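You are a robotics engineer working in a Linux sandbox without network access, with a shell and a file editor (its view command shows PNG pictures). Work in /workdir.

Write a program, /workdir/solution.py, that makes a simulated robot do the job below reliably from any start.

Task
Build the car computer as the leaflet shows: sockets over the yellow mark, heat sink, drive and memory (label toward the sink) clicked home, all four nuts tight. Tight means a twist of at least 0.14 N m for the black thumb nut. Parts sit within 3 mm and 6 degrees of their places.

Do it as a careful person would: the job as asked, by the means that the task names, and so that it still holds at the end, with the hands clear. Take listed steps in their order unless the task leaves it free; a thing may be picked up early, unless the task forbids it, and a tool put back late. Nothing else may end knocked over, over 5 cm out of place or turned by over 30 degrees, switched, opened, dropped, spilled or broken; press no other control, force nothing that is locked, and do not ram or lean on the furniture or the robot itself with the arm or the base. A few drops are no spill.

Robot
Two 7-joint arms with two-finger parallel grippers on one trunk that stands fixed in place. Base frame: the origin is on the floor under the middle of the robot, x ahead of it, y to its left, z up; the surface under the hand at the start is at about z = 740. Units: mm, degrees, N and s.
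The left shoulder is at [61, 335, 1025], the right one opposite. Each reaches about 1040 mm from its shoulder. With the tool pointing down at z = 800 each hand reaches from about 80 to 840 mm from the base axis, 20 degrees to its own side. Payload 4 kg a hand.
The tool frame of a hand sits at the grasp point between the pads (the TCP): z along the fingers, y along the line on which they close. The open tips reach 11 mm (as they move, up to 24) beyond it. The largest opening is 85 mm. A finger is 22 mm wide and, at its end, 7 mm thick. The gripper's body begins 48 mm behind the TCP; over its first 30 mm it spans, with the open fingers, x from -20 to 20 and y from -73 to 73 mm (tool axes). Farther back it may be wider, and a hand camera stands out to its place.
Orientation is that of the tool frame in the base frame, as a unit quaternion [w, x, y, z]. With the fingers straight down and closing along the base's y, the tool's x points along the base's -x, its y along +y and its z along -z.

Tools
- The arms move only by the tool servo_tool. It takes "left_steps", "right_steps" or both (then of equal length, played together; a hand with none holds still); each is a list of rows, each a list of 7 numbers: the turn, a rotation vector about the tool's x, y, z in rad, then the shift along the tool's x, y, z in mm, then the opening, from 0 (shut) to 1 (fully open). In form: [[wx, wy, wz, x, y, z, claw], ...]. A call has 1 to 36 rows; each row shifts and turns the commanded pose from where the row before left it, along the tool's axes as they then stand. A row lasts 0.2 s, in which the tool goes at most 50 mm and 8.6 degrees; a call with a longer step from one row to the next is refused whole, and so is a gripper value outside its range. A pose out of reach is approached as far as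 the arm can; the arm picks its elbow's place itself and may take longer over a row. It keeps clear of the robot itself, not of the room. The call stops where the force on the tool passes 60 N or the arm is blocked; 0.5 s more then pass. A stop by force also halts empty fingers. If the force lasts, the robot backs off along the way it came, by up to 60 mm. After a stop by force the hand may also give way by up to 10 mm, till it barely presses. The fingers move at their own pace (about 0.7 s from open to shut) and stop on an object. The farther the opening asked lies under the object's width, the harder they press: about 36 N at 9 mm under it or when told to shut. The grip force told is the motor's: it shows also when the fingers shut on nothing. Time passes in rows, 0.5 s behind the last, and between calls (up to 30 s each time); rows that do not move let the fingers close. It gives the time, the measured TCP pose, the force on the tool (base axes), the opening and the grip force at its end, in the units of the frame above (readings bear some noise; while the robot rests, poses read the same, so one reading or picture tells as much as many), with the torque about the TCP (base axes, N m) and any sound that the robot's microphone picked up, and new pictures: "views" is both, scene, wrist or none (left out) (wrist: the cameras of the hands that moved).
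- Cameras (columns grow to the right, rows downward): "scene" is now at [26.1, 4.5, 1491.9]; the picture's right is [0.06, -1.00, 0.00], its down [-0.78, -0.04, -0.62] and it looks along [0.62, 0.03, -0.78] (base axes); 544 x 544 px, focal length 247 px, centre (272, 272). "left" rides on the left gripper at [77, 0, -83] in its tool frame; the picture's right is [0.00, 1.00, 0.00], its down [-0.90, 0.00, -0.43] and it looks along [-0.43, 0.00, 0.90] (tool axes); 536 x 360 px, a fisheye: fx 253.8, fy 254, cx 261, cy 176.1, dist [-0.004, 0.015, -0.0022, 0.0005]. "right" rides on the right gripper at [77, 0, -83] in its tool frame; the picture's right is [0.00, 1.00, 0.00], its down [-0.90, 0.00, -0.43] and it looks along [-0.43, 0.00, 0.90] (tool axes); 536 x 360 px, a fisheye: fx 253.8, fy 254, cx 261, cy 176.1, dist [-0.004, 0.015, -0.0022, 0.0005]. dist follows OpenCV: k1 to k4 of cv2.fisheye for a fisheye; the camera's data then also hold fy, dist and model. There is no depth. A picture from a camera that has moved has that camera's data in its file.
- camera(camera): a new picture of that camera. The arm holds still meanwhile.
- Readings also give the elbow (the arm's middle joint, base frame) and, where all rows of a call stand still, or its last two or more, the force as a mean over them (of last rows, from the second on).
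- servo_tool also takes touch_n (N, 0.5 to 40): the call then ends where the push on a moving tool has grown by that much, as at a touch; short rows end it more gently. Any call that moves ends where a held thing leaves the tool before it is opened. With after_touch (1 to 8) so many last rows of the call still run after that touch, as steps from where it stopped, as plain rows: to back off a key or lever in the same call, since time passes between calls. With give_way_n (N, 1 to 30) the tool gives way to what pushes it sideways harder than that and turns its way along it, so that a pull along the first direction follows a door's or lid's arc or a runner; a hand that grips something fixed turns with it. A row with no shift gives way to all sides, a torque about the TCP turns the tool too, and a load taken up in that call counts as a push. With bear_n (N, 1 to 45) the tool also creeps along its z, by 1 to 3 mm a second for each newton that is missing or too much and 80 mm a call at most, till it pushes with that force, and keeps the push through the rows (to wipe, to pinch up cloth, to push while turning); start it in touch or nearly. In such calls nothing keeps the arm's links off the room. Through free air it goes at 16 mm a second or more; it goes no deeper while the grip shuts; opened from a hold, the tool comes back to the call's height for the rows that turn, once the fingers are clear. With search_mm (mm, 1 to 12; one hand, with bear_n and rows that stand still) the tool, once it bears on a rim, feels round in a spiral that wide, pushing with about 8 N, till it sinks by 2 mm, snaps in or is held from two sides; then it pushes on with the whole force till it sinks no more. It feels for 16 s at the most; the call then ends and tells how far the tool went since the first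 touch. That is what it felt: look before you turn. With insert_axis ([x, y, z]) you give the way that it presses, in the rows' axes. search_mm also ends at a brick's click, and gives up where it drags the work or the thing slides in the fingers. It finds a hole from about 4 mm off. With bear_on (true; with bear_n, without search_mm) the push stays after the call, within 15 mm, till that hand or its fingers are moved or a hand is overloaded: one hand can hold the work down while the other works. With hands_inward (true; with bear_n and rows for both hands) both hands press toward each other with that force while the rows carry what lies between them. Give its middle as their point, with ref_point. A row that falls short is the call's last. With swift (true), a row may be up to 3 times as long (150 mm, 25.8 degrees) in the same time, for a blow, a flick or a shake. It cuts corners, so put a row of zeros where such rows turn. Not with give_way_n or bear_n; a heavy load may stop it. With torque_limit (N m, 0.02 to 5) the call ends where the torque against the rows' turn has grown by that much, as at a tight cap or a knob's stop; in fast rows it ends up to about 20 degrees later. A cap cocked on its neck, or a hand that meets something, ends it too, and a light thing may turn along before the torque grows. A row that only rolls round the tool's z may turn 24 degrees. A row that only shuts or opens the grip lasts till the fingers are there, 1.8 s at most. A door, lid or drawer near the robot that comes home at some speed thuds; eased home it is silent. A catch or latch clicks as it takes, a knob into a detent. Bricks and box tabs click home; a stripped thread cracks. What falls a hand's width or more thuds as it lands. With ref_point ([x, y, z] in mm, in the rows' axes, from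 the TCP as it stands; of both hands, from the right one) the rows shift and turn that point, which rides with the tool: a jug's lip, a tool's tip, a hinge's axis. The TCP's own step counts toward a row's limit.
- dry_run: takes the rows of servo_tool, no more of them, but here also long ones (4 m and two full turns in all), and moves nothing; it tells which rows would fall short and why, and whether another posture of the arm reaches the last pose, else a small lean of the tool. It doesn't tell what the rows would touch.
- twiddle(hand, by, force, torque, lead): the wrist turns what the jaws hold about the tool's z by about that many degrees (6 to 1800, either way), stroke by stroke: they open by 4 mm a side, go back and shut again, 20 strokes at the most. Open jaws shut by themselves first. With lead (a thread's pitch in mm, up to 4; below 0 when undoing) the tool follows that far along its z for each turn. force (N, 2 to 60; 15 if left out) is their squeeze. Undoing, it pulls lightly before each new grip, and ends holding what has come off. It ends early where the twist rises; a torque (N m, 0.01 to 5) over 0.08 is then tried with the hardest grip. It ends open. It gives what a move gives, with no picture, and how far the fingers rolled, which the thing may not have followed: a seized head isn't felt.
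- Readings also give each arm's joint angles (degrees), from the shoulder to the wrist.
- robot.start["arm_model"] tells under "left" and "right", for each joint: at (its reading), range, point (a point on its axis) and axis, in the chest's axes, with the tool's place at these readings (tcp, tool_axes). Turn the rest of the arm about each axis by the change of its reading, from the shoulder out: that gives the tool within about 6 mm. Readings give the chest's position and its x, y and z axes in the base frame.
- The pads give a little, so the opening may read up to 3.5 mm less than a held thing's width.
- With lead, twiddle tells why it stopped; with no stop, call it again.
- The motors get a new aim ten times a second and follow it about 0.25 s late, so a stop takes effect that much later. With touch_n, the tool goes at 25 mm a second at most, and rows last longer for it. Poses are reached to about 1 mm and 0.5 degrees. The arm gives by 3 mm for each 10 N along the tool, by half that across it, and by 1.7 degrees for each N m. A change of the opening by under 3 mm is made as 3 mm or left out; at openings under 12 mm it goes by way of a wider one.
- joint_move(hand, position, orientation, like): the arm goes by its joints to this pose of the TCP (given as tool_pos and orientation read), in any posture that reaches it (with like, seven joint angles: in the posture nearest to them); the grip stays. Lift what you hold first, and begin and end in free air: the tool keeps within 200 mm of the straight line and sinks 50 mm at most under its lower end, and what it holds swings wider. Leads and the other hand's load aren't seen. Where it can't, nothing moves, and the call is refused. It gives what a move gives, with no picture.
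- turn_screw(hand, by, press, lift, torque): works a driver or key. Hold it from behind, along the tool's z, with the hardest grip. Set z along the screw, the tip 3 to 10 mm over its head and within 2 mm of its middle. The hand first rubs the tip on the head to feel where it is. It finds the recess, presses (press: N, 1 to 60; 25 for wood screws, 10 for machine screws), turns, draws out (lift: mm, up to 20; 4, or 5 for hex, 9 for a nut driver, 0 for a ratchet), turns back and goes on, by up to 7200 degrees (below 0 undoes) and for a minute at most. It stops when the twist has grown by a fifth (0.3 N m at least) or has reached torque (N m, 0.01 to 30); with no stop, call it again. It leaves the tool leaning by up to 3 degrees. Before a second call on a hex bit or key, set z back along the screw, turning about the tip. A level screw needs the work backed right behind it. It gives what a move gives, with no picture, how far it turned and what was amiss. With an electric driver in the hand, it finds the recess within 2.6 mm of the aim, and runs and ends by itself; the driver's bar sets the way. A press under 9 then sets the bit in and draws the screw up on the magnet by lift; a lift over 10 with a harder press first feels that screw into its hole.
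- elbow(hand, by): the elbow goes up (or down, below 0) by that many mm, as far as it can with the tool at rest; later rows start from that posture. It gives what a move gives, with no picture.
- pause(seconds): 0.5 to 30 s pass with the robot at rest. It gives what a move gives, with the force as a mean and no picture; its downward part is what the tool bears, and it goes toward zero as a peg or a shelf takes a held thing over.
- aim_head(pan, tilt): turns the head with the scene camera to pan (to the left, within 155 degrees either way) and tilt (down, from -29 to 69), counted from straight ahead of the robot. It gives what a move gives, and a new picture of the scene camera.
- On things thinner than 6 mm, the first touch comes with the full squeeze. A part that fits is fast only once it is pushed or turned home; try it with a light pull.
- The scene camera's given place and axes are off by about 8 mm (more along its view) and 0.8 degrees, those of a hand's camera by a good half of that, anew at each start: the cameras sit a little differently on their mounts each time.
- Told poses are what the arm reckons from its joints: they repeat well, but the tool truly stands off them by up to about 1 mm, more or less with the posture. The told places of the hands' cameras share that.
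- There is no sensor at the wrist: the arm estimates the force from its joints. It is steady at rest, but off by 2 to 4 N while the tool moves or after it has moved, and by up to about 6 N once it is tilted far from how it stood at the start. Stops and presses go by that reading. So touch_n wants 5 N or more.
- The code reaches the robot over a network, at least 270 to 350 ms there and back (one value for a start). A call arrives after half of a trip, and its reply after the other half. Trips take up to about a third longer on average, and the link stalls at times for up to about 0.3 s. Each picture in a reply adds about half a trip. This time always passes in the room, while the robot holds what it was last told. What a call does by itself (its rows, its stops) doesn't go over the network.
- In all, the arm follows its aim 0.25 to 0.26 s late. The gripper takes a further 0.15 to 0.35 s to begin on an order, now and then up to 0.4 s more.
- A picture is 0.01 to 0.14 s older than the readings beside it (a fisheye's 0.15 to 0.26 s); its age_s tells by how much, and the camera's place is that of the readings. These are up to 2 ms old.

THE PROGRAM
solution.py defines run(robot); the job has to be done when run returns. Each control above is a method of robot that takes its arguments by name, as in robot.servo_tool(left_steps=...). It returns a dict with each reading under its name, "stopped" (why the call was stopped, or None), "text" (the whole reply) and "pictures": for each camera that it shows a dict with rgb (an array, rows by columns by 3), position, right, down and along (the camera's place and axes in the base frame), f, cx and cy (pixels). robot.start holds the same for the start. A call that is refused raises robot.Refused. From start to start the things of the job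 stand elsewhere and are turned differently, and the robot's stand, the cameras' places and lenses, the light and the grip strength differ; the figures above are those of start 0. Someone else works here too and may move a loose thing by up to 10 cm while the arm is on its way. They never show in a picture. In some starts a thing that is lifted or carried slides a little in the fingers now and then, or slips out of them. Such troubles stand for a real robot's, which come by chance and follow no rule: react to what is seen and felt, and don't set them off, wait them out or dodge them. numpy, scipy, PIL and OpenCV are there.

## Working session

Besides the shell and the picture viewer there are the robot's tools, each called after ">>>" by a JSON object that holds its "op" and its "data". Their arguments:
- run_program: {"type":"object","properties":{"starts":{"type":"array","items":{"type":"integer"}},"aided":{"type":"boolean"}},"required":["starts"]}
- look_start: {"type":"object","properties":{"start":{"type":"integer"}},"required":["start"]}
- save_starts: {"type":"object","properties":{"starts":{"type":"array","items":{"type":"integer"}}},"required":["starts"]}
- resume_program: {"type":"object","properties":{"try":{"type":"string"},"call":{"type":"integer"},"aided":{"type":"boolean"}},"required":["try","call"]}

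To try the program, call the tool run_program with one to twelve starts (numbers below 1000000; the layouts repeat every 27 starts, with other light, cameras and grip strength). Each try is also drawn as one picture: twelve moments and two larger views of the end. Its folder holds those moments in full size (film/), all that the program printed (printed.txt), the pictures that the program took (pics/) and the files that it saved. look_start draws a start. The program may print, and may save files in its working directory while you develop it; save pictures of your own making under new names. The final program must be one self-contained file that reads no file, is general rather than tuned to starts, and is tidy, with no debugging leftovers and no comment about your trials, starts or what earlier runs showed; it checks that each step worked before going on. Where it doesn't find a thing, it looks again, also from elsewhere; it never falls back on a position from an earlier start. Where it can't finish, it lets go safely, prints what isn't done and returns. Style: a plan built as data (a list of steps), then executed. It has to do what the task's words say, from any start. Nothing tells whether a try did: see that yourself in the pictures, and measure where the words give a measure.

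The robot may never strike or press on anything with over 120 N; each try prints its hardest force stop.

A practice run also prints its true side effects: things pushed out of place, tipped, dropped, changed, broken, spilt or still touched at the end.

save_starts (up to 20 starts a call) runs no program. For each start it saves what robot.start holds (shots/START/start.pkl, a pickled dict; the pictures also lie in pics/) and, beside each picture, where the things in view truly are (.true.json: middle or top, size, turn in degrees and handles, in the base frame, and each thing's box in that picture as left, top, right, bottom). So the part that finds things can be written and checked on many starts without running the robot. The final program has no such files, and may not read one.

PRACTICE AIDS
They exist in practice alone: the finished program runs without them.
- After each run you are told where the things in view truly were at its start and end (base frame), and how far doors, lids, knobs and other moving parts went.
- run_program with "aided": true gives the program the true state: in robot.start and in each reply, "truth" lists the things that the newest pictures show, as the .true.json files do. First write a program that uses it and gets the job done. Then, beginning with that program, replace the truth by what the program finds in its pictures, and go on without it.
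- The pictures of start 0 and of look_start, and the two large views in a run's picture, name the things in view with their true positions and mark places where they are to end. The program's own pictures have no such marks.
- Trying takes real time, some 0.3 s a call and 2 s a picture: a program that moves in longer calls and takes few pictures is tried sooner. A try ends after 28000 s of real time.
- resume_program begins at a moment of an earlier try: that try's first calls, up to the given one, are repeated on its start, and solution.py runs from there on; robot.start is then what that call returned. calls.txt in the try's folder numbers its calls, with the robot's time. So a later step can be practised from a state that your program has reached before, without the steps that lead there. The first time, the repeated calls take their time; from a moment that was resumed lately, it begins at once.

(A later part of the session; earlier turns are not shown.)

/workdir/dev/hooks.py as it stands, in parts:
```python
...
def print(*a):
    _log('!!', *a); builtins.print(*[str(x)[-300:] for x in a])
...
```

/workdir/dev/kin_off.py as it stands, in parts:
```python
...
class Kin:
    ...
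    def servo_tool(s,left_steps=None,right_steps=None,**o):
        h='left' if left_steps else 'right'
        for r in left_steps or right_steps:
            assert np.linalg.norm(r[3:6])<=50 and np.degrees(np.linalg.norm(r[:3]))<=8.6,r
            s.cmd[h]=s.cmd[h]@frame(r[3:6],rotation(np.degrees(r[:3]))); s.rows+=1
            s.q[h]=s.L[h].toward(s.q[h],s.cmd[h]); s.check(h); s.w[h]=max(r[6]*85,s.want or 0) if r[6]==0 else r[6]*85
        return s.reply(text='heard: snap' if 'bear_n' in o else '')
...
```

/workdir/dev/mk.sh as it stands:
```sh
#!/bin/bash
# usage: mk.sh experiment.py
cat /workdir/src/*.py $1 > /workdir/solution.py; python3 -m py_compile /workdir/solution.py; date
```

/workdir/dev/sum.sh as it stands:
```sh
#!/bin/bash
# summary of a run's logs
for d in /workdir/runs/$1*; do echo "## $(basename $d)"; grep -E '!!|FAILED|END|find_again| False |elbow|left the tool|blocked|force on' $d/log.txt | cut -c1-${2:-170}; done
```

View /workdir/runs/024_start201/film.png

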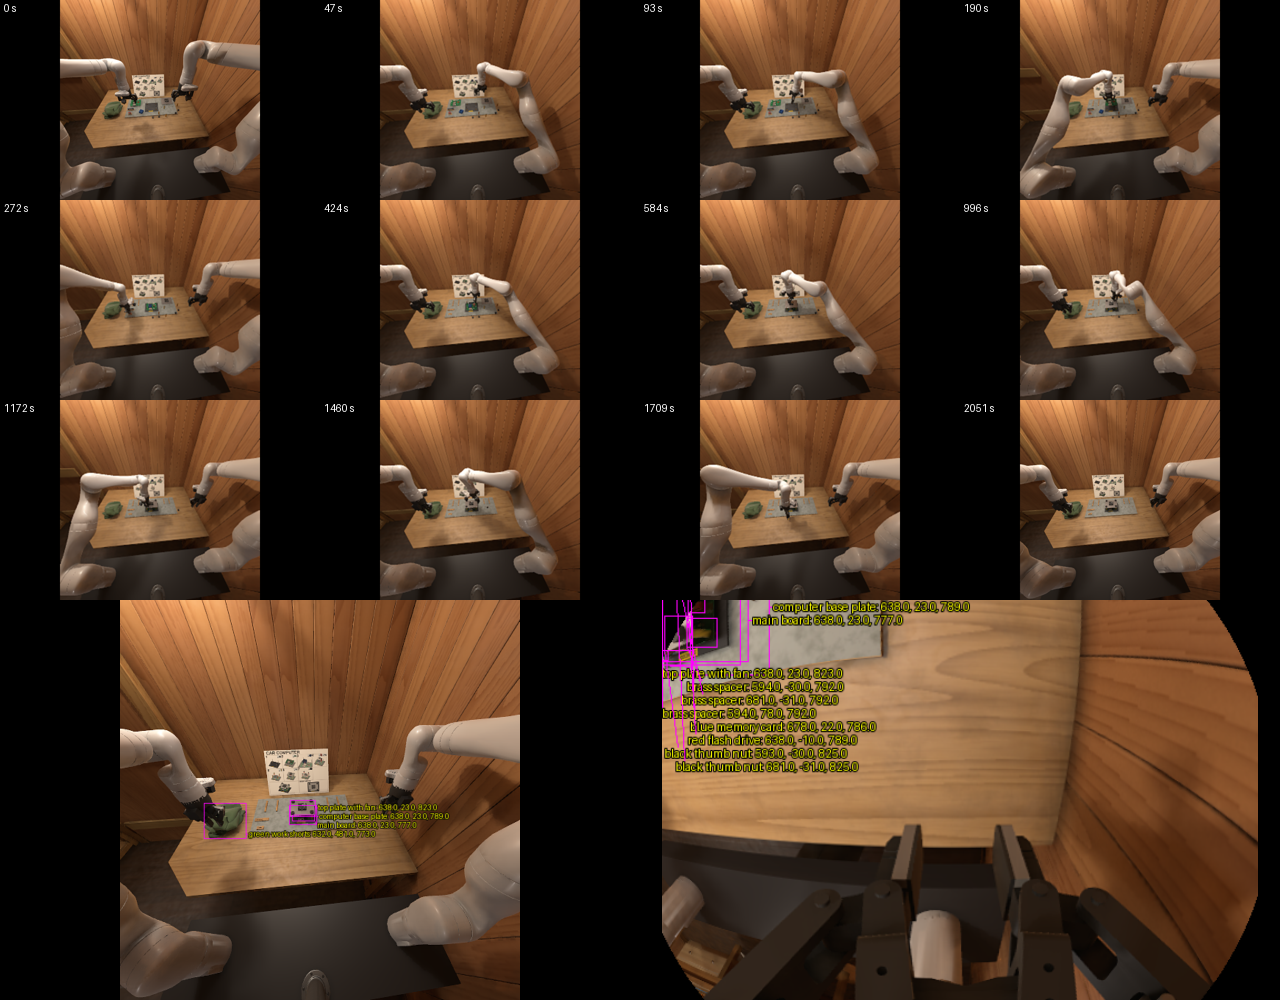

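```bash
cd /workdir && ls runs/024_start201/pics | tail -8; tail -32 runs/024_start201/calls.txt | tr '\n' ';'; echo; grep -n twiddle runs/024_start209/calls.txt | tr '\n' ';'; echo; ls runs/024_start209/pics | grep png | tr '\n' ' ' | cut -c1-3000; cat runs/024_start209/printed.txt; python3 - <<'EOF'
import cv2
im=cv2.imread('/workdir/runs/024_start201/film/11_2051s.png'); print(im.shape)
cv2.imwrite('/workdir/v/a201.png',cv2.resize(im[240:340,200:320],None,fx=7,fy=7,interpolation=cv2.INTER_CUBIC))
EOF
```

```text
723_right.json
723_right.png
725_right.json
725_right.png
731_right.json
731_right.png
733_right.json
733_right.png
658 1801.3 s servo_tool;659 1802.4 s servo_tool;660 1802.7 s camera;661 1807.2 s servo_tool;662 1808.3 s servo_tool;663 1808.8 s camera;664 1814.8 s servo_tool;665 1815.1 s camera;666 1816.3 s servo_tool;667 1817.8 s servo_tool;668 1819.3 s servo_tool;669 1821.0 s servo_tool;670 1824.4 s servo_tool;671 1824.8 s camera;672 1826.5 s servo_tool;673 1826.8 s camera;674 1828.1 s servo_tool;675 1830.4 s servo_tool;676 1832.2 s servo_tool;677 1843.1 s servo_tool;678 1845.0 s servo_tool;679 1846.4 s servo_tool;680 1847.5 s servo_tool;681 1910.8 s twiddle;682 1911.9 s servo_tool;683 1983.4 s twiddle;684 1984.5 s servo_tool;685 2033.3 s twiddle;686 2034.4 s servo_tool;687 2046.1 s twiddle;688 2047.9 s servo_tool;689 2050.9 s servo_tool;
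394:394 806.1 s twiddle;396:396 878.5 s twiddle;398:398 920.8 s twiddle;400:400 942.7 s twiddle;424:424 1041.8 s twiddle;426:426 1114.5 s twiddle;428:428 1163.8 s twiddle;430:430 1177.3 s twiddle;457:457 1260.4 s twiddle;561:561 1534.0 s twiddle;563:563 1607.4 s twiddle;565:565 1647.7 s twiddle;567:567 1660.1 s twiddle;
000_left.png 000_right.png 000_scene.png 006_left.png 009_left.png 013_left.png 016_left.png 020_left.png 024_left.png 029_right.png 032_right.png 036_right.png 040_right.png 043_right.png 047_right.png 051_right.png 055_right.png 058_right.png 062_right.png 066_right.png 069_right.png 073_right.png 078_left.png 082_left.png 086_left.png 089_left.png 093_left.png 096_left.png 100_left.png 104_right.png 120_right.png 124_right.png 129_left.png 132_left.png 135_left.png 141_left.png 144_left.png 154_left.png 157_left.png 160_left.png 164_left.png 166_left.png 173_left.png 175_left.png 186_left.png 189_left.png 192_left.png 198_left.png 201_left.png 209_left.png 212_left.png 216_right.png 222_right.png 224_right.png 246_left.png 249_left.png 252_left.png 258_left.png 260_left.png 269_left.png 272_left.png 274_left.png 282_left.png 284_left.png 292_left.png 295_left.png 299_left.png 302_left.png 305_right.png 311_right.png 314_right.png 322_right.png 325_right.png 328_right.png 332_right.png 334_right.png 340_right.png 342_right.png 351_right.png 354_right.png 358_left.png 361_left.png 363_left.png 370_left.png 372_left.png 381_left.png 384_left.png 389_right.png 392_right.png 394_right.png 400_right.png 402_right.png 411_right.png 414_right.png 417_right.png 420_right.png 423_left.png 430_left.png 432_left.png 453_left.png 456_left.png 458_left.png 464_left.png 466_left.png 487_right.png 490_right.png 492_right.png 498_right.png 500_right.png 516_left.png 519_left.png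 522_left.png 525_left.png 528_left.png 531_left.png 534_left.png 537_left.png 540_left.png 543_left.png 548_right.png 551_right.png 554_right.png 557_right.png 560_right.png 565_right.png 575_right.png 584_left.png 587_left.png 590_left.png 593_left.png 596_left.png 598_left.png 605_left.png 607_left.png 628_left.png 631_left.png 634_left.png 637_left.png 640_left.png 643_left.png 646_left.png 649_left.png 652_left.png 655_left.png 658_left.png 662_right.png 665_right.png 668_right.png 671_right.png 675_right.png 678_right.png 681_right.png 684_right.png 687_right.png 690_right.png 693_right.png 697_left.png 700_left.png 703_left.png 706_left.png 709_left.png 712_left.png 716_right.png 719_right.png 722_right.png 725_right.png 728_right.png 731_right.png 735_right.png 738_right.png 741_right.png 744_right.png 747_right.png 751_left.png 754_left.png 757_left.png 760_left.png 763_left.png 766_left.png 770_right.png 773_right.png 776_right.png 779_right.png 782_right.png 785_right.png 788_right.png 791_right.png 794_right.png 798_right.png 801_right.png 805_left.png 808_left.png 811_left.png 814_left.png 817_left.png 820_left.png 824_right.png 827_right.png 830_right.png 833_right.png 836_right.png 839_right.png 842_right.png 845_right.png 848_right.png 851_right.png 854_right.png 858_left.png 861_left.png 865_left.png 868_left.png 871_left.png 874_left.png 878_right.png 881_right.png 884_right.png 887_right.png 890_right.png 893_right.png 896_right.png 899_right.png 902_right.png 905_rig
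nut 3: the nut came off its stud
nut 4: no loose thumb nut is to be seen
nut 4: no loose thumb nut is to be seen
nut 4: no loose thumb nut is to be seen
nut 4: no loose thumb nut is to be seen
nut 4: no loose thumb nut is to be seen
nut 4: no loose thumb nut is to be seen
Not done: nut 4
(400, 640, 3)
```

View /workdir/runs/024_start209/film.png

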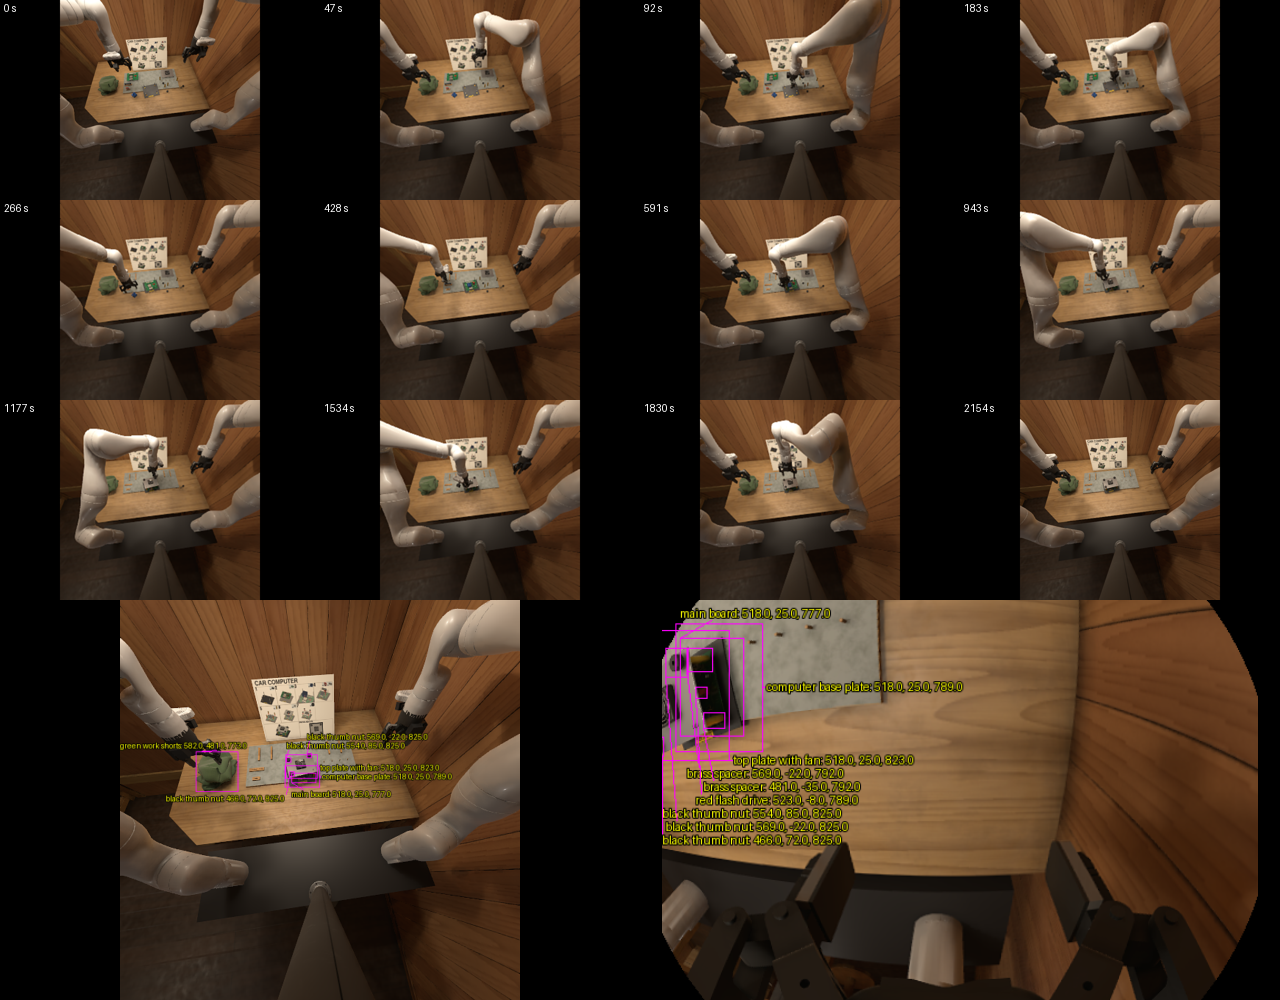

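```bash
cd /workdir && sed -n 372,470p runs/024_start209/calls.txt | tr '\n' ';' | sed 's/ s / /g; s/servo_tool/S/g'; echo; cat runs/024_start209/pics/498_right.json; python3 - <<'EOF'
import cv2,numpy as np
d='/workdir/runs/024_start209/pics/'
ims=[]
for n in ['487_right','490_right','492_right','498_right','500_right','516_left','519_left','522_left','525_left']:
    im=cv2.imread(d+n+'.png'); cv2.putText(im,n,(5,20),0,.6,(0,255,255),2); ims.append(im)
cv2.imwrite('/workdir/v/a209.png',np.vstack([np.hstack(ims[i:i+3]) for i in (0,3,6)]))
EOF
```

```text
372 703.4 camera;373 706.6 S;374 707.7 S;375 708.0 camera;376 714.8 S;377 718.9 S;378 719.3 camera;379 720.5 S;380 722.1 S;381 723.5 S;382 725.2 S;383 728.5 S;384 728.8 camera;385 730.5 S;386 730.9 camera;387 732.1 S;388 734.5 S;389 736.5 S;390 738.3 S;391 740.1 S;392 741.9 S;393 743.0 S;394 806.1 twiddle;395 807.1 S;396 878.5 twiddle;397 879.5 S;398 920.8 twiddle;399 921.9 S;400 942.7 twiddle;401 944.3 S;402 947.4 S;403 948.5 S;404 948.8 camera;405 952.1 S;406 953.2 S;407 953.5 camera;408 957.8 S;409 958.1 camera;410 959.3 S;411 960.9 S;412 962.5 S;413 964.2 S;414 967.6 S;415 968.0 camera;416 969.6 S;417 970.0 camera;418 971.2 S;419 973.5 S;420 975.3 S;421 977.1 S;422 978.2 S;423 979.2 S;424 1041.8 twiddle;425 1042.8 S;426 1114.5 twiddle;427 1115.6 S;428 1163.8 twiddle;429 1164.8 S;430 1177.3 twiddle;431 1179.0 S;432 1182.2 S;433 1184.4 S;434 1185.5 S;435 1185.8 camera;436 1189.0 S;437 1190.0 S;438 1190.4 camera;439 1195.4 S;440 1195.7 camera;441 1196.9 S;442 1198.5 S;443 1200.0 S;444 1201.6 S;445 1206.5 S;446 1206.8 camera;447 1208.5 S;448 1208.8 camera;449 1210.0 S;450 1212.3 S;451 1214.1 S;452 1231.2 S;453 1233.0 S;454 1234.9 S;455 1235.9 S;456 1236.9 S;457 1260.4 twiddle;458 1261.8 S;459 1263.9 S;460 1267.1 S;461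 1270.1 S;462 1271.1 S;463 1271.4 camera;464 1274.8 S;465 1275.8 S;466 1276.2 camera;467 1281.8 S;468 1282.8 S;469 1283.1 camera;470 1287.5 S;
{"position": [519.1, 129.2, 957.8], "right": [0.7573, -0.6531, 0.0007], "down": [-0.59, -0.6836, 0.4295], "along": [-0.2801, -0.3256, -0.903], "f": 253.8, "cx": 261.0, "cy": 176.1, "fy": 254.0, "dist": [-0.004, 0.015, -0.0022, 0.0005], "model": "fisheye", "age_s": 0.227}
```

View /workdir/v/a209.png

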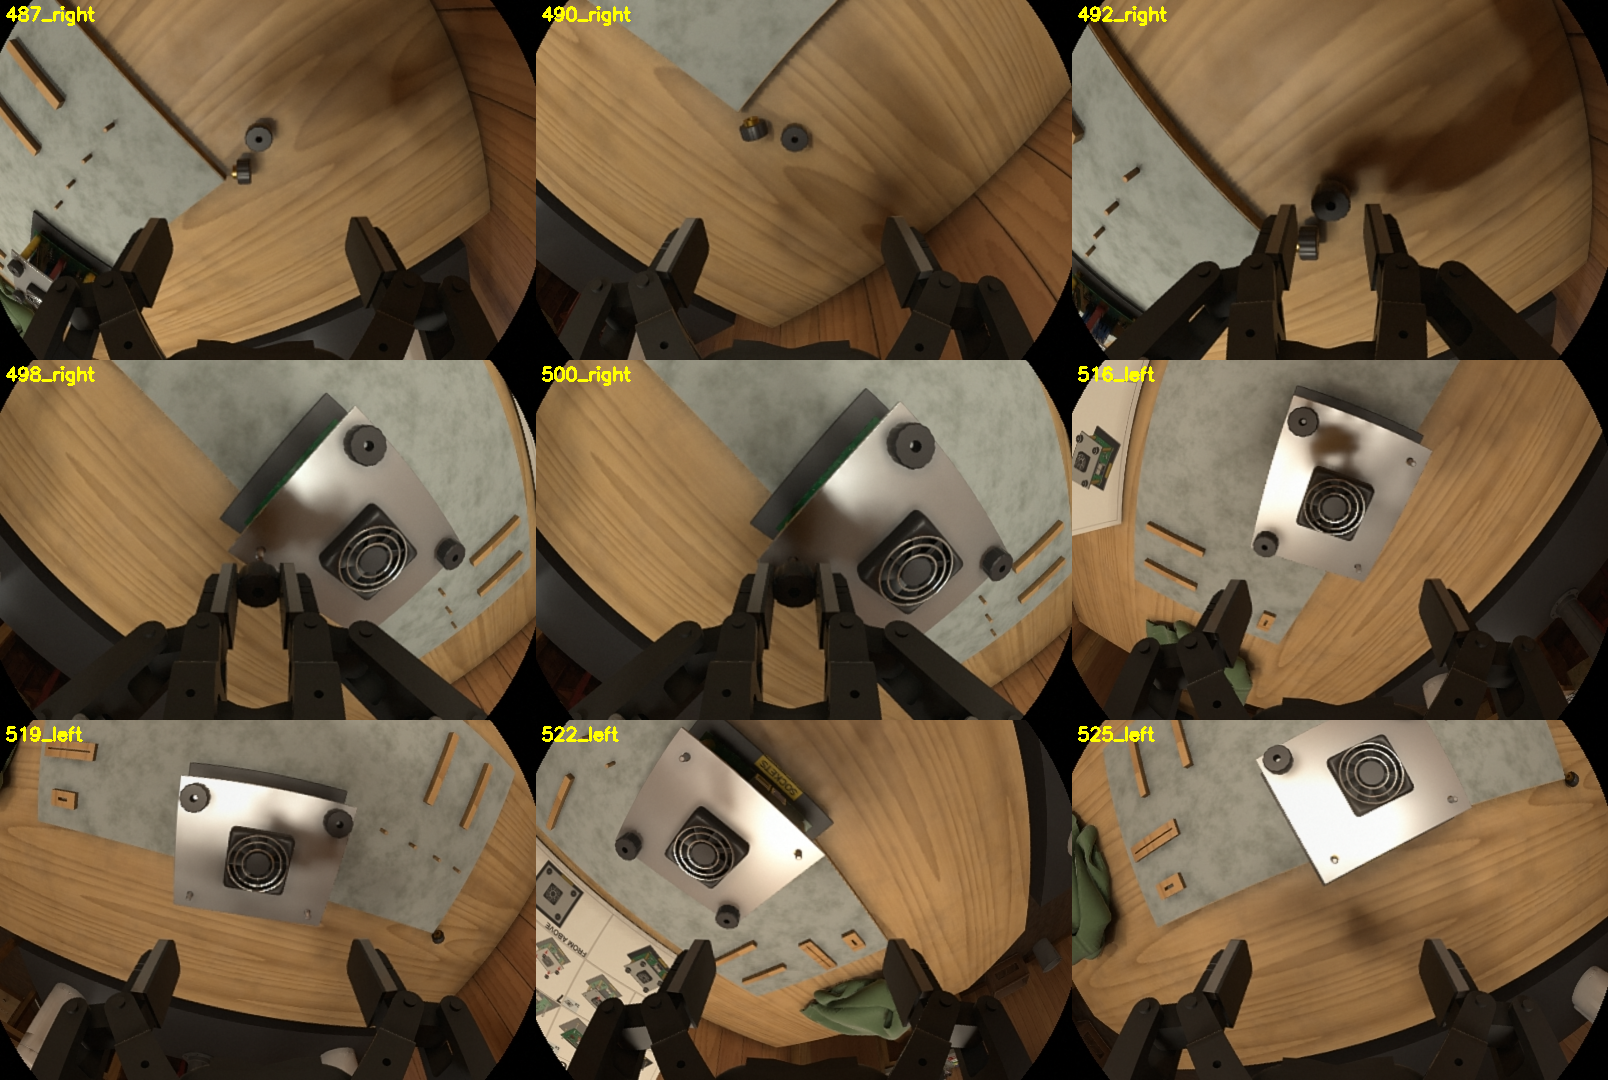

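```bash
cd /workdir && python3 - <<'EOF'
import cv2,numpy as np
d='/workdir/runs/024_start209/pics/'
ims=[]
for n in ['430_left','432_left','464_left','466_left','498_right','500_right','605_left','607_left']:
    im=cv2.imread(d+n+'.png')[165:265,210:310]; im=(255*(im/255.)**.6).astype(np.uint8); im=cv2.resize(im,None,fx=4,fy=4,interpolation=cv2.INTER_CUBIC); cv2.putText(im,n,(5,20),0,.6,(0,255,255),2); ims.append(im)
cv2.imwrite('/workdir/v/b209.png',np.vstack([np.hstack(ims[i:i+4]) for i in (0,4)]))
EOF
```

```text
(no output)
```

View /workdir/v/b209.png

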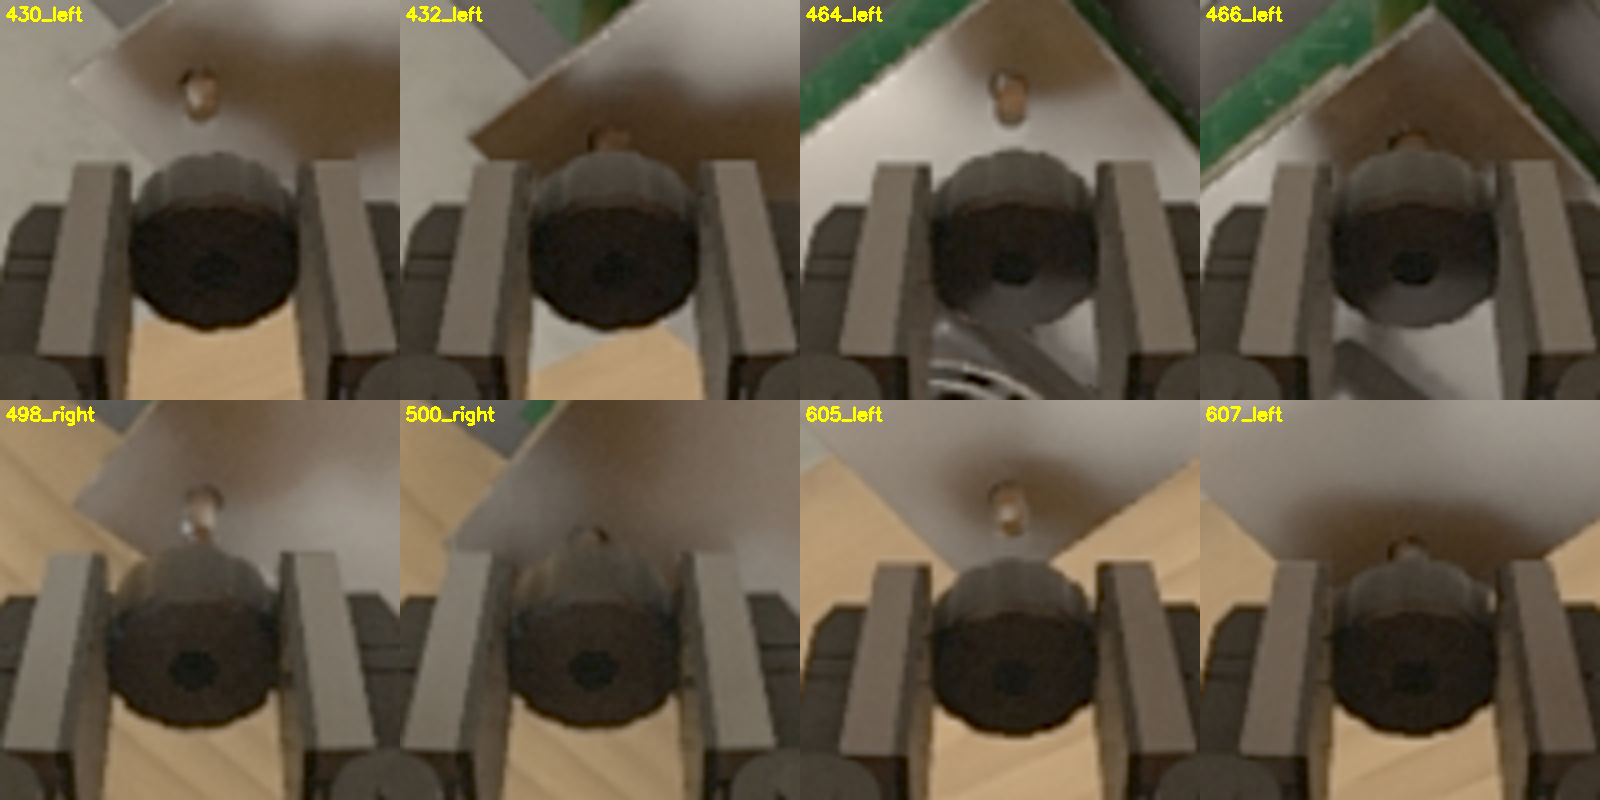

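```bash
cd /workdir && sed -n 110,160p dev/hooks.py | cut -c1-220; dev/mk.sh dev/hooks.py
```

```text
    if share is None:
        _D['once'] = arm.load
        return _glide(arm, path)
    high = [k for k, p in enumerate(path) if arm.lowest(p) > ROOF - 25]
    k = high[int(share * (len(high) - 1))]
    _glide(arm, path[:k + 1])
    if tilt:
        over = frame(arm.aim[:3, 3], spin(spin(UP, _rng.uniform(0, 360))[:, 0], tilt) @ arm.aim[:3, :3])
        arm.move(arm.within_reach(raised(over, 10)), speed=20)
    thing, arm.load = arm.load, None
    arm.grip(arm.opening + 8); arm.grip(0)
    _log(' DROPPED', thing.kind.name, thing.middle)
    thing.lose()
    raise Trouble('dropped on purpose')
Arm.glide = _dropping
_run = run
def _dog(*a):
    raise RuntimeError('watchdog')
def run(robot):
    import signal
    try:
        signal.signal(signal.SIGVTALRM, _dog); signal.setitimer(signal.ITIMER_VIRTUAL, 900)
        signal.signal(signal.SIGALRM, _dog); signal.setitimer(signal.ITIMER_REAL, 7000)
    except Exception as e:
        print('no watchdog', e)
    try:
        n = min(_STARTS, key=lambda n: math.dist(_STARTS[n], [*robot.start['left_tool_pos'], *robot.start['right_tool_pos']])) if '_STARTS' in globals() else None
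        if '_DROPS' in globals() and n in _DROPS:
            _D['drops'], last = _DROPS[n]; _log('start', n, _DROPS[n])
            del PLAN[[s.name for s in PLAN].index(last) + 1:]
            if n in globals().get('_FORCE_DRAG', ()):
                _D['force'] = set()
        _run(robot)
    except Exception:
        print(traceback.format_exc())
    import resource
    _log('END cpu', round(time.process_time()), 'MB', resource.getrusage(0).ru_maxrss//1024)
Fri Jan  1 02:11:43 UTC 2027
```

>>> {"op": "run_program", "data": {"starts": [209,200,206,201], "aided": true}}

```text
start 209: the program ran to its end; ended at 1667 s after 499 calls; force stops 0; side effects: none; picture: runs/025_start209/film.png
truly, at the start (base frame, mm): computer base plate middle [459.0, 31.0, 786.0], turned -83.0 degrees; main board middle [672.0, 222.0, 771.0], turned -90.0 degrees; top plate with fan middle [673.0, -178.0, 771.0], turned -90.0 degrees; brass spacer middle [596.0, -83.0, 774.0], turned -73.0 degrees; brass spacer middle [507.0, -156.0, 774.0], turned 180.0 degrees; brass spacer middle [491.0, -123.0, 774.0], turned 102.0 degrees; brass spacer middle [561.0, -270.0, 774.0], turned 29.0 degrees; blue heat sink middle [433.0, 203.0, 753.0], turned -46.0 degrees; blue memory card middle [568.0, 267.0, 768.0], turned -90.0 degrees; red flash drive middle [508.0, 267.0, 771.0], turned -90.0 degrees; black thumb nut middle [538.0, -112.0, 759.0], turned -10.0 degrees; black thumb nut middle [435.0, -142.0, 747.0], turned -164.0 degrees; black thumb nut middle [466.0, -295.0, 751.0], turned 144.0 degrees; black thumb nut middle [481.0, -325.0, 747.0], turned 138.0 degrees; grey work board middle [608.0, 22.0, 753.0], turned -90.0 degrees; green work shorts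 middle [582.0, 481.0, 773.0], its own corners (two of the hem, then the upper outer ends) [[572.0, 435.0, 741.0], [701.0, 444.0, 741.0], [700.0, 548.0, 745.0], [552.0, 574.0, 742.0]], the middle of its top edge [658.0, 501.0, 741.0], 18% lying open
truly, at the end (base frame, mm): computer base plate middle [523.0, 25.0, 789.0], turned -82.0 degrees; main board middle [523.0, 26.0, 777.0], turned -82.0 degrees; top plate with fan middle [523.0, 25.0, 823.0], turned -82.0 degrees; brass spacer middle [574.0, -22.0, 792.0], turned -22.0 degrees; brass spacer middle [487.0, -34.0, 792.0], turned -170.0 degrees; red flash drive middle [528.0, -7.0, 789.0], turned -82.0 degrees; black thumb nut middle [574.0, -22.0, 825.0], turned -54.0 degrees; black thumb nut middle [559.0, 85.0, 825.0], turned -161.0 degrees; black thumb nut middle [487.0, -34.0, 825.0], turned 57.0 degrees; black thumb nut middle [472.0, 73.0, 825.0], turned -172.0 degrees; green work shorts middle [582.0, 481.0, 773.0], its own corners (two of the hem, then the upper outer ends) [[572.0, 435.0, 741.0], [701.0, 444.0, 741.0], [700.0, 548.0, 745.0], [552.0, 574.0, 742.0]], the middle of its top edge [658.0, 501.0, 741.0], 18% lying open
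The computer is built.

start 200: the program ran to its end; ended at 1699 s after 520 calls; force stops 0; side effects: none; picture: runs/025_start200/film.png
truly, at the start (base frame, mm): computer base plate middle [638.0, -28.0, 789.0], turned -90.0 degrees; main board middle [722.0, 172.0, 771.0], turned -90.0 degrees; top plate with fan middle [723.0, -228.0, 771.0], turned -90.0 degrees; brass spacer middle [549.0, -28.0, 774.0], turned 18.0 degrees; brass spacer middle [625.0, -303.0, 774.0], turned -97.0 degrees; brass spacer middle [482.0, -233.0, 762.0], turned -34.0 degrees; brass spacer middle [491.0, -145.0, 762.0], turned -170.0 degrees; blue heat sink middle [472.0, 204.0, 753.0], turned 139.0 degrees; blue memory card middle [618.0, 217.0, 768.0], turned -90.0 degrees; red flash drive middle [558.0, 217.0, 771.0], turned -90.0 degrees; black thumb nut middle [482.0, -104.0, 747.0], turned -29.0 degrees; black thumb nut middle [538.0, -113.0, 759.0], turned -132.0 degrees; black thumb nut middle [536.0, -253.0, 759.0], turned 159.0 degrees; black thumb nut middle [519.0, -346.0, 747.0], turned 2.0 degrees; grey work board middle [658.0, -28.0, 753.0], turned -90.0 degrees; green work shorts middle [632.0, 431.0, 773.0], its own corners (two of the hem, then the upper outer ends) [[622.0, 385.0, 741.0], [751.0, 394.0, 741.0], [750.0, 499.0, 745.0], [602.0, 524.0, 742.0]], the middle of its top edge [708.0, 451.0, 741.0], 18% lying open
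truly, at the end (base frame, mm): computer base plate middle [638.0, 1.0, 789.0], turned -90.0 degrees; main board middle [638.0, 1.0, 777.0], turned -91.0 degrees; top plate with fan middle [638.0, 1.0, 823.0], turned -90.0 degrees; brass spacer middle [682.0, 55.0, 792.0], turned -11.0 degrees; brass spacer middle [682.0, -53.0, 792.0], turned -37.0 degrees; brass spacer middle [594.0, -52.0, 792.0], turned -26.0 degrees; brass spacer middle [595.0, 55.0, 792.0], turned -143.0 degrees; blue memory card middle [678.0, 0.0, 786.0], turned -91.0 degrees; red flash drive middle [638.0, -32.0, 789.0], turned -91.0 degrees; black thumb nut middle [683.0, 54.0, 825.0], turned -28.0 degrees; black thumb nut middle [682.0, -54.0, 825.0], turned -171.0 degrees; black thumb nut middle [595.0, 55.0, 825.0], turned 155.0 degrees; black thumb nut middle [594.0, -53.0, 825.0], turned -54.0 degrees; green work shorts middle [632.0, 431.0, 773.0], its own corners (two of the hem, then the upper outer ends) [[622.0, 385.0, 741.0], [751.0, 394.0, 741.0], [750.0, 499.0, 745.0], [602.0, 524.0, 742.0]], the middle of its top edge [708.0, 451.0, 741.0], 18% lying open
heat sink: the heat sink slipped out of the fingers
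The computer is built.

start 206: the program ran to its end; ended at 1656 s after 493 calls; force stops 0; side effects: none; picture: runs/025_start206/film.png
truly, at the start (base frame, mm): computer base plate middle [688.0, 22.0, 789.0], turned -90.0 degrees; main board middle [772.0, 222.0, 771.0], turned -90.0 degrees; top plate with fan middle [773.0, -178.0, 771.0], turned -90.0 degrees; brass spacer middle [562.0, -95.0, 762.0], turned -158.0 degrees; brass spacer middle [674.0, -305.0, 762.0], turned 35.0 degrees; brass spacer middle [540.0, -201.0, 746.0], turned 100.0 degrees; brass spacer middle [533.0, -142.0, 762.0], turned -153.0 degrees; blue heat sink middle [577.0, 172.0, 765.0], turned 18.0 degrees; blue memory card middle [668.0, 267.0, 768.0], turned -90.0 degrees; red flash drive middle [608.0, 267.0, 771.0], turned -90.0 degrees; black thumb nut middle [518.0, -83.0, 747.0], turned 3.0 degrees; black thumb nut middle [508.0, -178.0, 747.0], turned -95.0 degrees; black thumb nut middle [624.0, -232.0, 759.0], turned 25.0 degrees; black thumb nut middle [581.0, -295.0, 747.0], turned -68.0 degrees; grey work board middle [708.0, 22.0, 753.0], turned -90.0 degrees; green work shorts middle [682.0, 481.0, 773.0], its own corners (two of the hem, then the upper outer ends) [[672.0, 436.0, 741.0], [801.0, 444.0, 741.0], [800.0, 549.0, 745.0], [652.0, 574.0, 742.0]], the middle of its top edge [758.0, 501.0, 741.0], 18% lying open
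truly, at the end (base frame, mm): computer base plate middle [639.0, 12.0, 789.0], turned -90.0 degrees; main board middle [639.0, 11.0, 777.0], turned -90.0 degrees; top plate with fan middle [639.0, 11.0, 823.0], turned -90.0 degrees; brass spacer middle [595.0, 65.0, 792.0], turned -112.0 degrees; brass spacer middle [683.0, -42.0, 792.0], turned 109.0 degrees; brass spacer middle [595.0, -42.0, 792.0], turned 128.0 degrees; brass spacer middle [683.0, 66.0, 792.0], turned -179.0 degrees; blue memory card middle [679.0, 11.0, 786.0], turned -90.0 degrees; red flash drive middle [639.0, -22.0, 789.0], turned 90.0 degrees; black thumb nut middle [682.0, 66.0, 825.0], turned 37.0 degrees; black thumb nut middle [595.0, -42.0, 825.0], turned -110.0 degrees; black thumb nut middle [683.0, -42.0, 825.0], turned 5.0 degrees; black thumb nut middle [594.0, 66.0, 825.0], turned -146.0 degrees; green work shorts middle [682.0, 481.0, 773.0], its own corners (two of the hem, then the upper outer ends) [[672.0, 436.0, 741.0], [801.0, 444.0, 741.0], [800.0, 549.0, 745.0], [652.0, 574.0, 742.0]], the middle of its top edge [758.0, 501.0, 741.0], 18% lying open
The computer is built.

start 201: the program ran to its end; ended at 1753 s after 528 calls; force stops 0; side effects: none; picture: runs/025_start201/film.png
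truly, at the start (base frame, mm): computer base plate middle [638.0, 22.0, 789.0], turned -90.0 degrees; main board middle [722.0, 222.0, 771.0], turned -90.0 degrees; top plate with fan middle [723.0, -178.0, 771.0], turned -90.0 degrees; brass spacer middle [605.0, -130.0, 774.0], turned -136.0 degrees; brass spacer middle [530.0, -58.0, 774.0], turned 28.0 degrees; brass spacer middle [498.0, -136.0, 762.0], turned 170.0 degrees; brass spacer middle [640.0, -305.0, 762.0], turned 80.0 degrees; blue heat sink middle [575.0, 142.0, 765.0], turned -24.0 degrees; blue memory card middle [618.0, 267.0, 768.0], turned -90.0 degrees; red flash drive middle [558.0, 267.0, 771.0], turned -90.0 degrees; black thumb nut middle [497.0, -58.0, 747.0], turned -174.0 degrees; black thumb nut middle [493.0, 11.0, 747.0], turned -56.0 degrees; black thumb nut middle [570.0, -302.0, 747.0], turned -31.0 degrees; black thumb nut middle [523.0, -254.0, 759.0], turned 123.0 degrees; grey work board middle [658.0, 22.0, 753.0], turned -90.0 degrees; green work shorts middle [632.0, 481.0, 773.0], its own corners (two of the hem, then the upper outer ends) [[622.0, 435.0, 741.0], [751.0, 444.0, 741.0], [750.0, 549.0, 745.0], [602.0, 574.0, 742.0]], the middle of its top edge [708.0, 501.0, 741.0], 18% lying open
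truly, at the end (base frame, mm): computer base plate middle [639.0, 23.0, 789.0], turned -89.0 degrees; main board middle [639.0, 23.0, 777.0], turned -90.0 degrees; top plate with fan middle [639.0, 24.0, 823.0], turned -89.0 degrees; brass spacer middle [596.0, -32.0, 792.0], turned -123.0 degrees; brass spacer middle [682.0, 78.0, 792.0], turned -6.0 degrees; brass spacer middle [684.0, -30.0, 792.0], turned -128.0 degrees; brass spacer middle [595.0, 77.0, 792.0], turned 100.0 degrees; blue memory card middle [679.0, 23.0, 786.0], turned -90.0 degrees; red flash drive middle [639.0, -10.0, 789.0], turned -90.0 degrees; black thumb nut middle [684.0, -30.0, 825.0], turned 173.0 degrees; black thumb nut middle [682.0, 77.0, 825.0], turned -84.0 degrees; black thumb nut middle [596.0, -32.0, 825.0], turned -109.0 degrees; black thumb nut middle [594.0, 76.0, 825.0], turned 122.0 degrees; green work shorts middle [632.0, 481.0, 773.0], its own corners (two of the hem, then the upper outer ends) [[622.0, 435.0, 741.0], [751.0, 444.0, 741.0], [750.0, 549.0, 745.0], [602.0, 574.0, 742.0]], the middle of its top edge [708.0, 501.0, 741.0], 18% lying open
nut 1: the thumb nut is no longer where it was seen
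The computer is built.
```

```bash
cd /workdir; dev/mk.sh; md5sum solution.py; dev/sum.sh 025; grep -n -A32 "begin nut 3" runs/025_start209/log.txt | cut -c1-230
```

```text
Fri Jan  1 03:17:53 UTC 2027
5f44ab2869e98fe7fe64b1690a78ff35  solution.py
## 025_start200
[141|274] !! heat sink: the heat sink slipped out of the fingers
[519|1699] !! The computer is built.
[519|1699] END cpu 98 MB 276
## 025_start201
[325|610]  measure #85 thumb nut False share 0.19 moved [-0.5  1.6  0. ] 0.0deg -> (492.9,13.7,739.2 y78.4 t0.2)  vs[-4,70,-0 y-174.0 T0]
[325|610] !! nut 1: the thumb nut is no longer where it was seen
[528|1753] !! The computer is built.
[528|1753] END cpu 98 MB 275
## 025_start206
[493|1656] !! The computer is built.
[493|1656] END cpu 92 MB 274
## 025_start209
[499|1667] !! The computer is built.
[499|1667] END cpu 99 MB 275
333:[403|1117] === begin nut 3
334-[410|1128]  refresh #96,97 cpu 0.9 thumb nut(480.1,-325.0,739.5 y9.1 t0.1) m1.26 vs[-1,0,-0 y138.0 T0] thumb nut(469.7,-288.2,749.4 y-35.9 t89.8) m1.16 vs[-1,1,-2 y144.0 T90] | loose {'he': 0, 'sp': 0, 'th': 2}
335-[410|1128]  route way=True final=True cpu 0.0
336-[410|1128]  PICK right thumb nut cost 4 (480.1,-325.0,739.5 y59.1 t0.1) -> (472.3,75.7,817.6 y137.1 t0.0) lean 0,0 grasp [ 0.   0.  28.2]
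337-[411|1133]   r servo 14 [ 479.7 -325.3  790.3] j[  3.  34. -35.] l0 e1363 F [0.3 0.4 1.1] w34.5 
338-[412|1133]  measure #98 thumb nut True share 0.77 moved [-0.  -0.3 -0.1] 0.1deg -> (480.1,-325.3,739.4 y59.1 t0.1)  vs[-1,-0,0 y138.0 T0]
339-[413|1135]   r servo 1 [ 480.  -325.2  781.8] j[  3.  32. -35.] l0 e1359 F [ 0.2  1.  -0.1] w34.5 
340-[414|1137]   r servo 4 touch_n=11 [ 480.  -325.1  767.4] j[  3.  29. -34.] l0 e1351 F [-0.8  1.4  0.4] w34.5 
341-[415|1138]   r servo 1 [ 480.1 -325.   767.5] j[  3.  29. -34.] l0 e1351 F [-0.7  1.5  0.6] w21.6 
342-[416|1140]   r servo 4 [ 479.7 -324.9  781.7] j[  3.  32. -34.] l0 e1359 F [-0.6  0.3  1.2] w21.6 
343-[417|1145]   r servo 20 [472.1  75.3 875.3] j[ 18.  65. -10.] l0 e1314 F [-0.8  1.5  0.2] w21.6 
344-[418|1145]  hold #99 share 0.17 change [-0.   0.1  0. ] [ 0. -0. -0.] total [-0.  -0.   0.6] [ 0. -0. -0.]  vs[-1,0,0 y-144.0 T0]
345-[418|1145]  measure #99 top plate True share 0.72 moved [ 0.4 -2.5 -0.2] 1.1deg -> (523.1,25.1,817.4 y8.2 t0.2)  vs[0,-1,-1 y-82.0 T0]
346-[419|1147]   r servo 2 touch_n=9 [471.9  72.5 859.6] j[19. 63. -9.] l0 e1309 F [-0.7  1.  -0.1] w21.6 
347-[420|1147]  hold #100 share 0.20 change [-0.  -0.1  0. ] [-0.1 -0.  -0. ] total [-0.1 -0.1  0.6] [-0.1 -0.  -0. ]  vs[-1,-0,0 y-143.0 T0]
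348-[420|1147]  measure #100 top plate True share 0.71 moved [-0.1  0.  -0.2] 0.1deg -> (523.0,25.1,817.4 y8.2 t0.1)  vs[-0,-1,-1 y-82.0 T0]
349-[421|1148]   r servo 1 [471.6  71.4 856.7] j[19. 62. -9.] l0 e1309 F [-1.   0.4  0.3] w21.6 
350-[421|1148]  home [471.6  72.2 845.1]
351-[422|1151]   r servo 7 touch_n=9 [471.3  71.8 853.7] j[19. 62. -9.] l0 e1308 F [-0.3  0.7  0.4] w21.6 stopped in row 7 (right hand): TOUCH; the commanded pose now lies on the row's line, as far along as the tool 
352-[423|1152]   r servo 5 touch_n=9 [472.1  73.  854.3] j[19. 63. -9.] l0 e1306 F [0.3 1.3 0.9] w21.6 stopped in row 5 (right hand): TOUCH; the commanded pose now lies on the row's line, as far along as the tool 
353-[424|1154]   r servo 5 bear_n=10 [471.   72.8 850.1] j[19. 62. -9.] l0 e1305 F [-4.1  0.2 10.5] w21.6 
354-[425|1156]   r servo 5 bear_n=5 [471.1  72.8 850.1] j[19. 62. -9.] l0 e1305 F [-2.8  1.7  4.1] w21.6 
355-[426|1158]   r servo 1 [471.   72.7 850. ] j[19. 62. -9.] l0 e1305 F [-1.2  0.9  1. ] w30.4 
356-[427|1159]   r servo 1 [472.   72.6 850.3] j[19. 63. -9.] l0 e1304 F [-1.4 -0.1  1. ] w30.4 
357-[428|1221]   r twidd 0 by=900 lead=0.7 torque=0.25 [471.5  73.1 848.7] j[ -26.   64. -158.] l1 e1300 F [-0.2  1.8  0. ] w32.4  fingers rolled: 900.0
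358-[429|1222]   r servo 1 [471.6  72.1 848.4] j[ -25.   63. -159.] l0 e1301 F [-1.   1.8  0.5] w32.4 
359-[430|1294]   r twidd 0 by=900 lead=0.7 torque=0.25 [470.5  72.1 845.2] j[ -28.   63. -157.] l1 e1299 F [-1.2  0.4  0.7] w32.4  fingers rolled: 900.0
360-[431|1295]   r servo 1 [471.4  72.6 847.7] j[ -27.   64. -158.] l0 e1298 F [-0.7  0.   0.8] w32.4 
361-[432|1296]   r servo 1 [471.2  72.2 846.2] j[ -27.   64. -158.] l0 e1297 F [-1.1 -0.2  0.6] w32.4 
362-[433|1336]   r twidd 0 by=900 lead=0.7 torque=0.25 [471.   72.8 845. ] j[ -24.   63. -141.] l0 e1300 F [-0.9  0.1  1.4] w32.8 the twist at the wrist rose to the torque asked for fingers rolled: 341.0
363-[434|1337]   r servo 1 [471.8  72.4 846. ] j[ -24.   62. -141.] l0 e1303 F [-1.1  1.6  0.9] w32.8 
364-[435|1359]   r twidd 0 by=900 lead=0.7 torque=0.25 [470.3  72.4 846.3] j[11. 61.  2.] l0 e1310 F [ 0.5  1.9 -0.5] w33.1 the twist at the wrist rose to the torque asked for fingers rolled: 13.0
365-[436|1360] === nut 3 done cpu 2
```

```bash
cd /workdir && cat > dev/x_peek.py <<'EOF'


def run(robot):
    np.set_printoptions(suppress=True, precision=2, linewidth=200)
    print('\n'.join(l for l in robot.start['text'].splitlines() if not l.startswith(('left_', 'chest', 'head')))[:1500])
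    def show(r):
        for t in r.get('truth') or []:
            if any(k in t['name'] for k in ('nut', 'top plate')): print({k: v for k, v in t.items() if k not in ('box', 'handles')})
    r = robot.camera(camera='right'); show(r)
    r = robot.servo_tool(right_steps=[[0, 0, 0, 0, 0, -5, 0]] * 5 + [[0] * 7] * 3, views='none'); print(r['right_tool_pos'], r['right_grip_width'], r['right_ft_force'])
    r = robot.camera(camera='right'); show(r)
EOF
dev/mk.sh dev/x_peek.py
```

```text
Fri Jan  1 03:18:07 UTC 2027
```

>>> {"op": "resume_program", "data": {"try": "024_start209", "call": 452, "aided": true}}

```text
start 209: the program ran to its end; ended at 1235 s after 3 calls; force stops 0; side effects: cc nut is still touched; picture: runs/026_start209/film.png
truly, at the start (base frame, mm): computer base plate middle [459.0, 31.0, 786.0], turned -83.0 degrees; main board middle [672.0, 222.0, 771.0], turned -90.0 degrees; top plate with fan middle [673.0, -178.0, 771.0], turned -90.0 degrees; brass spacer middle [596.0, -83.0, 774.0], turned -73.0 degrees; brass spacer middle [507.0, -156.0, 774.0], turned 180.0 degrees; brass spacer middle [491.0, -123.0, 774.0], turned 102.0 degrees; brass spacer middle [561.0, -270.0, 774.0], turned 29.0 degrees; blue heat sink middle [433.0, 203.0, 753.0], turned -46.0 degrees; blue memory card middle [568.0, 267.0, 768.0], turned -90.0 degrees; red flash drive middle [508.0, 267.0, 771.0], turned -90.0 degrees; black thumb nut middle [538.0, -112.0, 759.0], turned -10.0 degrees; black thumb nut middle [435.0, -142.0, 747.0], turned -164.0 degrees; black thumb nut middle [466.0, -295.0, 751.0], turned 144.0 degrees; black thumb nut middle [481.0, -325.0, 747.0], turned 138.0 degrees; grey work board middle [608.0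, 22.0, 753.0], turned -90.0 degrees; green work shorts middle [582.0, 481.0, 773.0], its own corners (two of the hem, then the upper outer ends) [[572.0, 435.0, 741.0], [701.0, 444.0, 741.0], [700.0, 548.0, 745.0], [552.0, 574.0, 742.0]], the middle of its top edge [658.0, 501.0, 741.0], 18% lying open
truly, at the end (base frame, mm): computer base plate middle [518.0, 24.0, 789.0], turned -82.0 degrees; main board middle [519.0, 24.0, 777.0], turned -82.0 degrees; top plate with fan middle [519.0, 24.0, 824.0], turned -82.0 degrees; brass spacer middle [570.0, -23.0, 792.0], turned -22.0 degrees; brass spacer middle [482.0, -36.0, 792.0], turned -173.0 degrees; brass spacer middle [555.0, 83.0, 792.0], turned 81.0 degrees; brass spacer middle [468.0, 72.0, 792.0], turned 62.0 degrees; blue heat sink middle [517.0, 40.0, 785.0], turned -82.0 degrees; blue memory card middle [559.0, 29.0, 786.0], turned -82.0 degrees; red flash drive middle [524.0, -9.0, 789.0], turned -83.0 degrees; black thumb nut middle [555.0, 84.0, 825.0], turned -39.0 degrees; black thumb nut middle [569.0, -23.0, 825.0], turned -177.0 degrees; black thumb nut middle [466.0, -295.0, 751.0], turned 144.0 degrees; black thumb nut middle [470.0, 66.0, 849.0], turned -135.0 degrees; grey work board middle [608.0, 22.0, 753.0], turned -90.0 degrees; green work shorts middle [582.0, 481.0, 773.0], its own corners (two of the hem, then the upper outer ends) [[572.0, 435.0, 741.0], [701.0, 444.0, 741.0], [700.0, 548.0, 745.0], [552.0, 574.0, 742.0]], the middle of its top edge [658.0, 501.0, 741.0], 18% lying open
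t: 1231.2
right_tool_pos: [471.6, 67.0, 848.5]
right_orientation: [0.0, 0.905, 0.426, 0.001]
right_ft_force: [1.0, 1.0, 6.7]
right_mean force: [-0.81, -0.03, 8.57]
right_wrist_torque: [-0.29, -0.09, -0.12]
right_grip_width: 22.0
right_finger_force: 40.6
right_joint angles: [34.6, 47.2, -17.8, 74.7, 15.1, 60.2, -4.1]
right_elbow: [316.0, -160.1, 1312.1]
right joints allow a turn about the tool's z of: [220.0, -210.0]
the right tool went since the first touch: [0.9, -2.4, -4.2]
{'name': 'top plate with fan', 'centre': [517.0, 25.0, 824.0], 'size': [140.0, 116.0, 18.0], 'yaw': -82.0, 'tilt': 2, 'foot_top_z': [812.0, 835.0]}
{'name': 'black thumb nut', 'centre': [553.0, 85.0, 825.0], 'size': [22.0, 22.0, 15.0], 'yaw': -39.0, 'tilt': 2, 'foot_top_z': [817.0, 833.0]}
{'name': 'black thumb nut', 'centre': [568.0, -22.0, 827.0], 'size': [22.0, 22.0, 15.0], 'yaw': -177.0, 'tilt': 2, 'foot_top_z': [819.0, 835.0]}
{'name': 'black thumb nut', 'centre': [466.0, -295.0, 751.0], 'size': [22.0, 22.0, 15.0], 'yaw': 144.0, 'tilt': 90, 'foot_top_z': [735.0, 766.0]}
{'name': 'black thumb nut', 'centre': [471.0, 67.0, 828.0], 'size': [22.0, 22.0, 15.0], 'yaw': -135.0, 'tilt': 1, 'foot_top_z': [820.0, 835.0]}
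[469.8, 66.6, 870.0] 22.0 [-0.8, 0.5, -0.1]
{'name': 'top plate with fan', 'centre': [519.0, 24.0, 824.0], 'size': [140.0, 116.0, 18.0], 'yaw': -82.0, 'tilt': 0, 'foot_top_z': [814.0, 833.0]}
{'name': 'black thumb nut', 'centre': [555.0, 84.0, 825.0], 'size': [22.0, 22.0, 15.0], 'yaw': -39.0, 'tilt': 0, 'foot_top_z': [817.0, 832.0]}
{'name': 'black thumb nut', 'centre': [569.0, -23.0, 825.0], 'size': [22.0, 22.0, 15.0], 'yaw': -177.0, 'tilt': 0, 'foot_top_z': [817.0, 832.0]}
{'name': 'black thumb nut', 'centre': [466.0, -295.0, 751.0], 'size': [22.0, 22.0, 15.0], 'yaw': 144.0, 'tilt': 90, 'foot_top_z': [735.0, 766.0]}
{'name': 'black thumb nut', 'centre': [470.0, 66.0, 849.0], 'size': [22.0, 22.0, 15.0], 'yaw': -135.0, 'tilt': 1, 'foot_top_z': [841.0, 857.0]}
```

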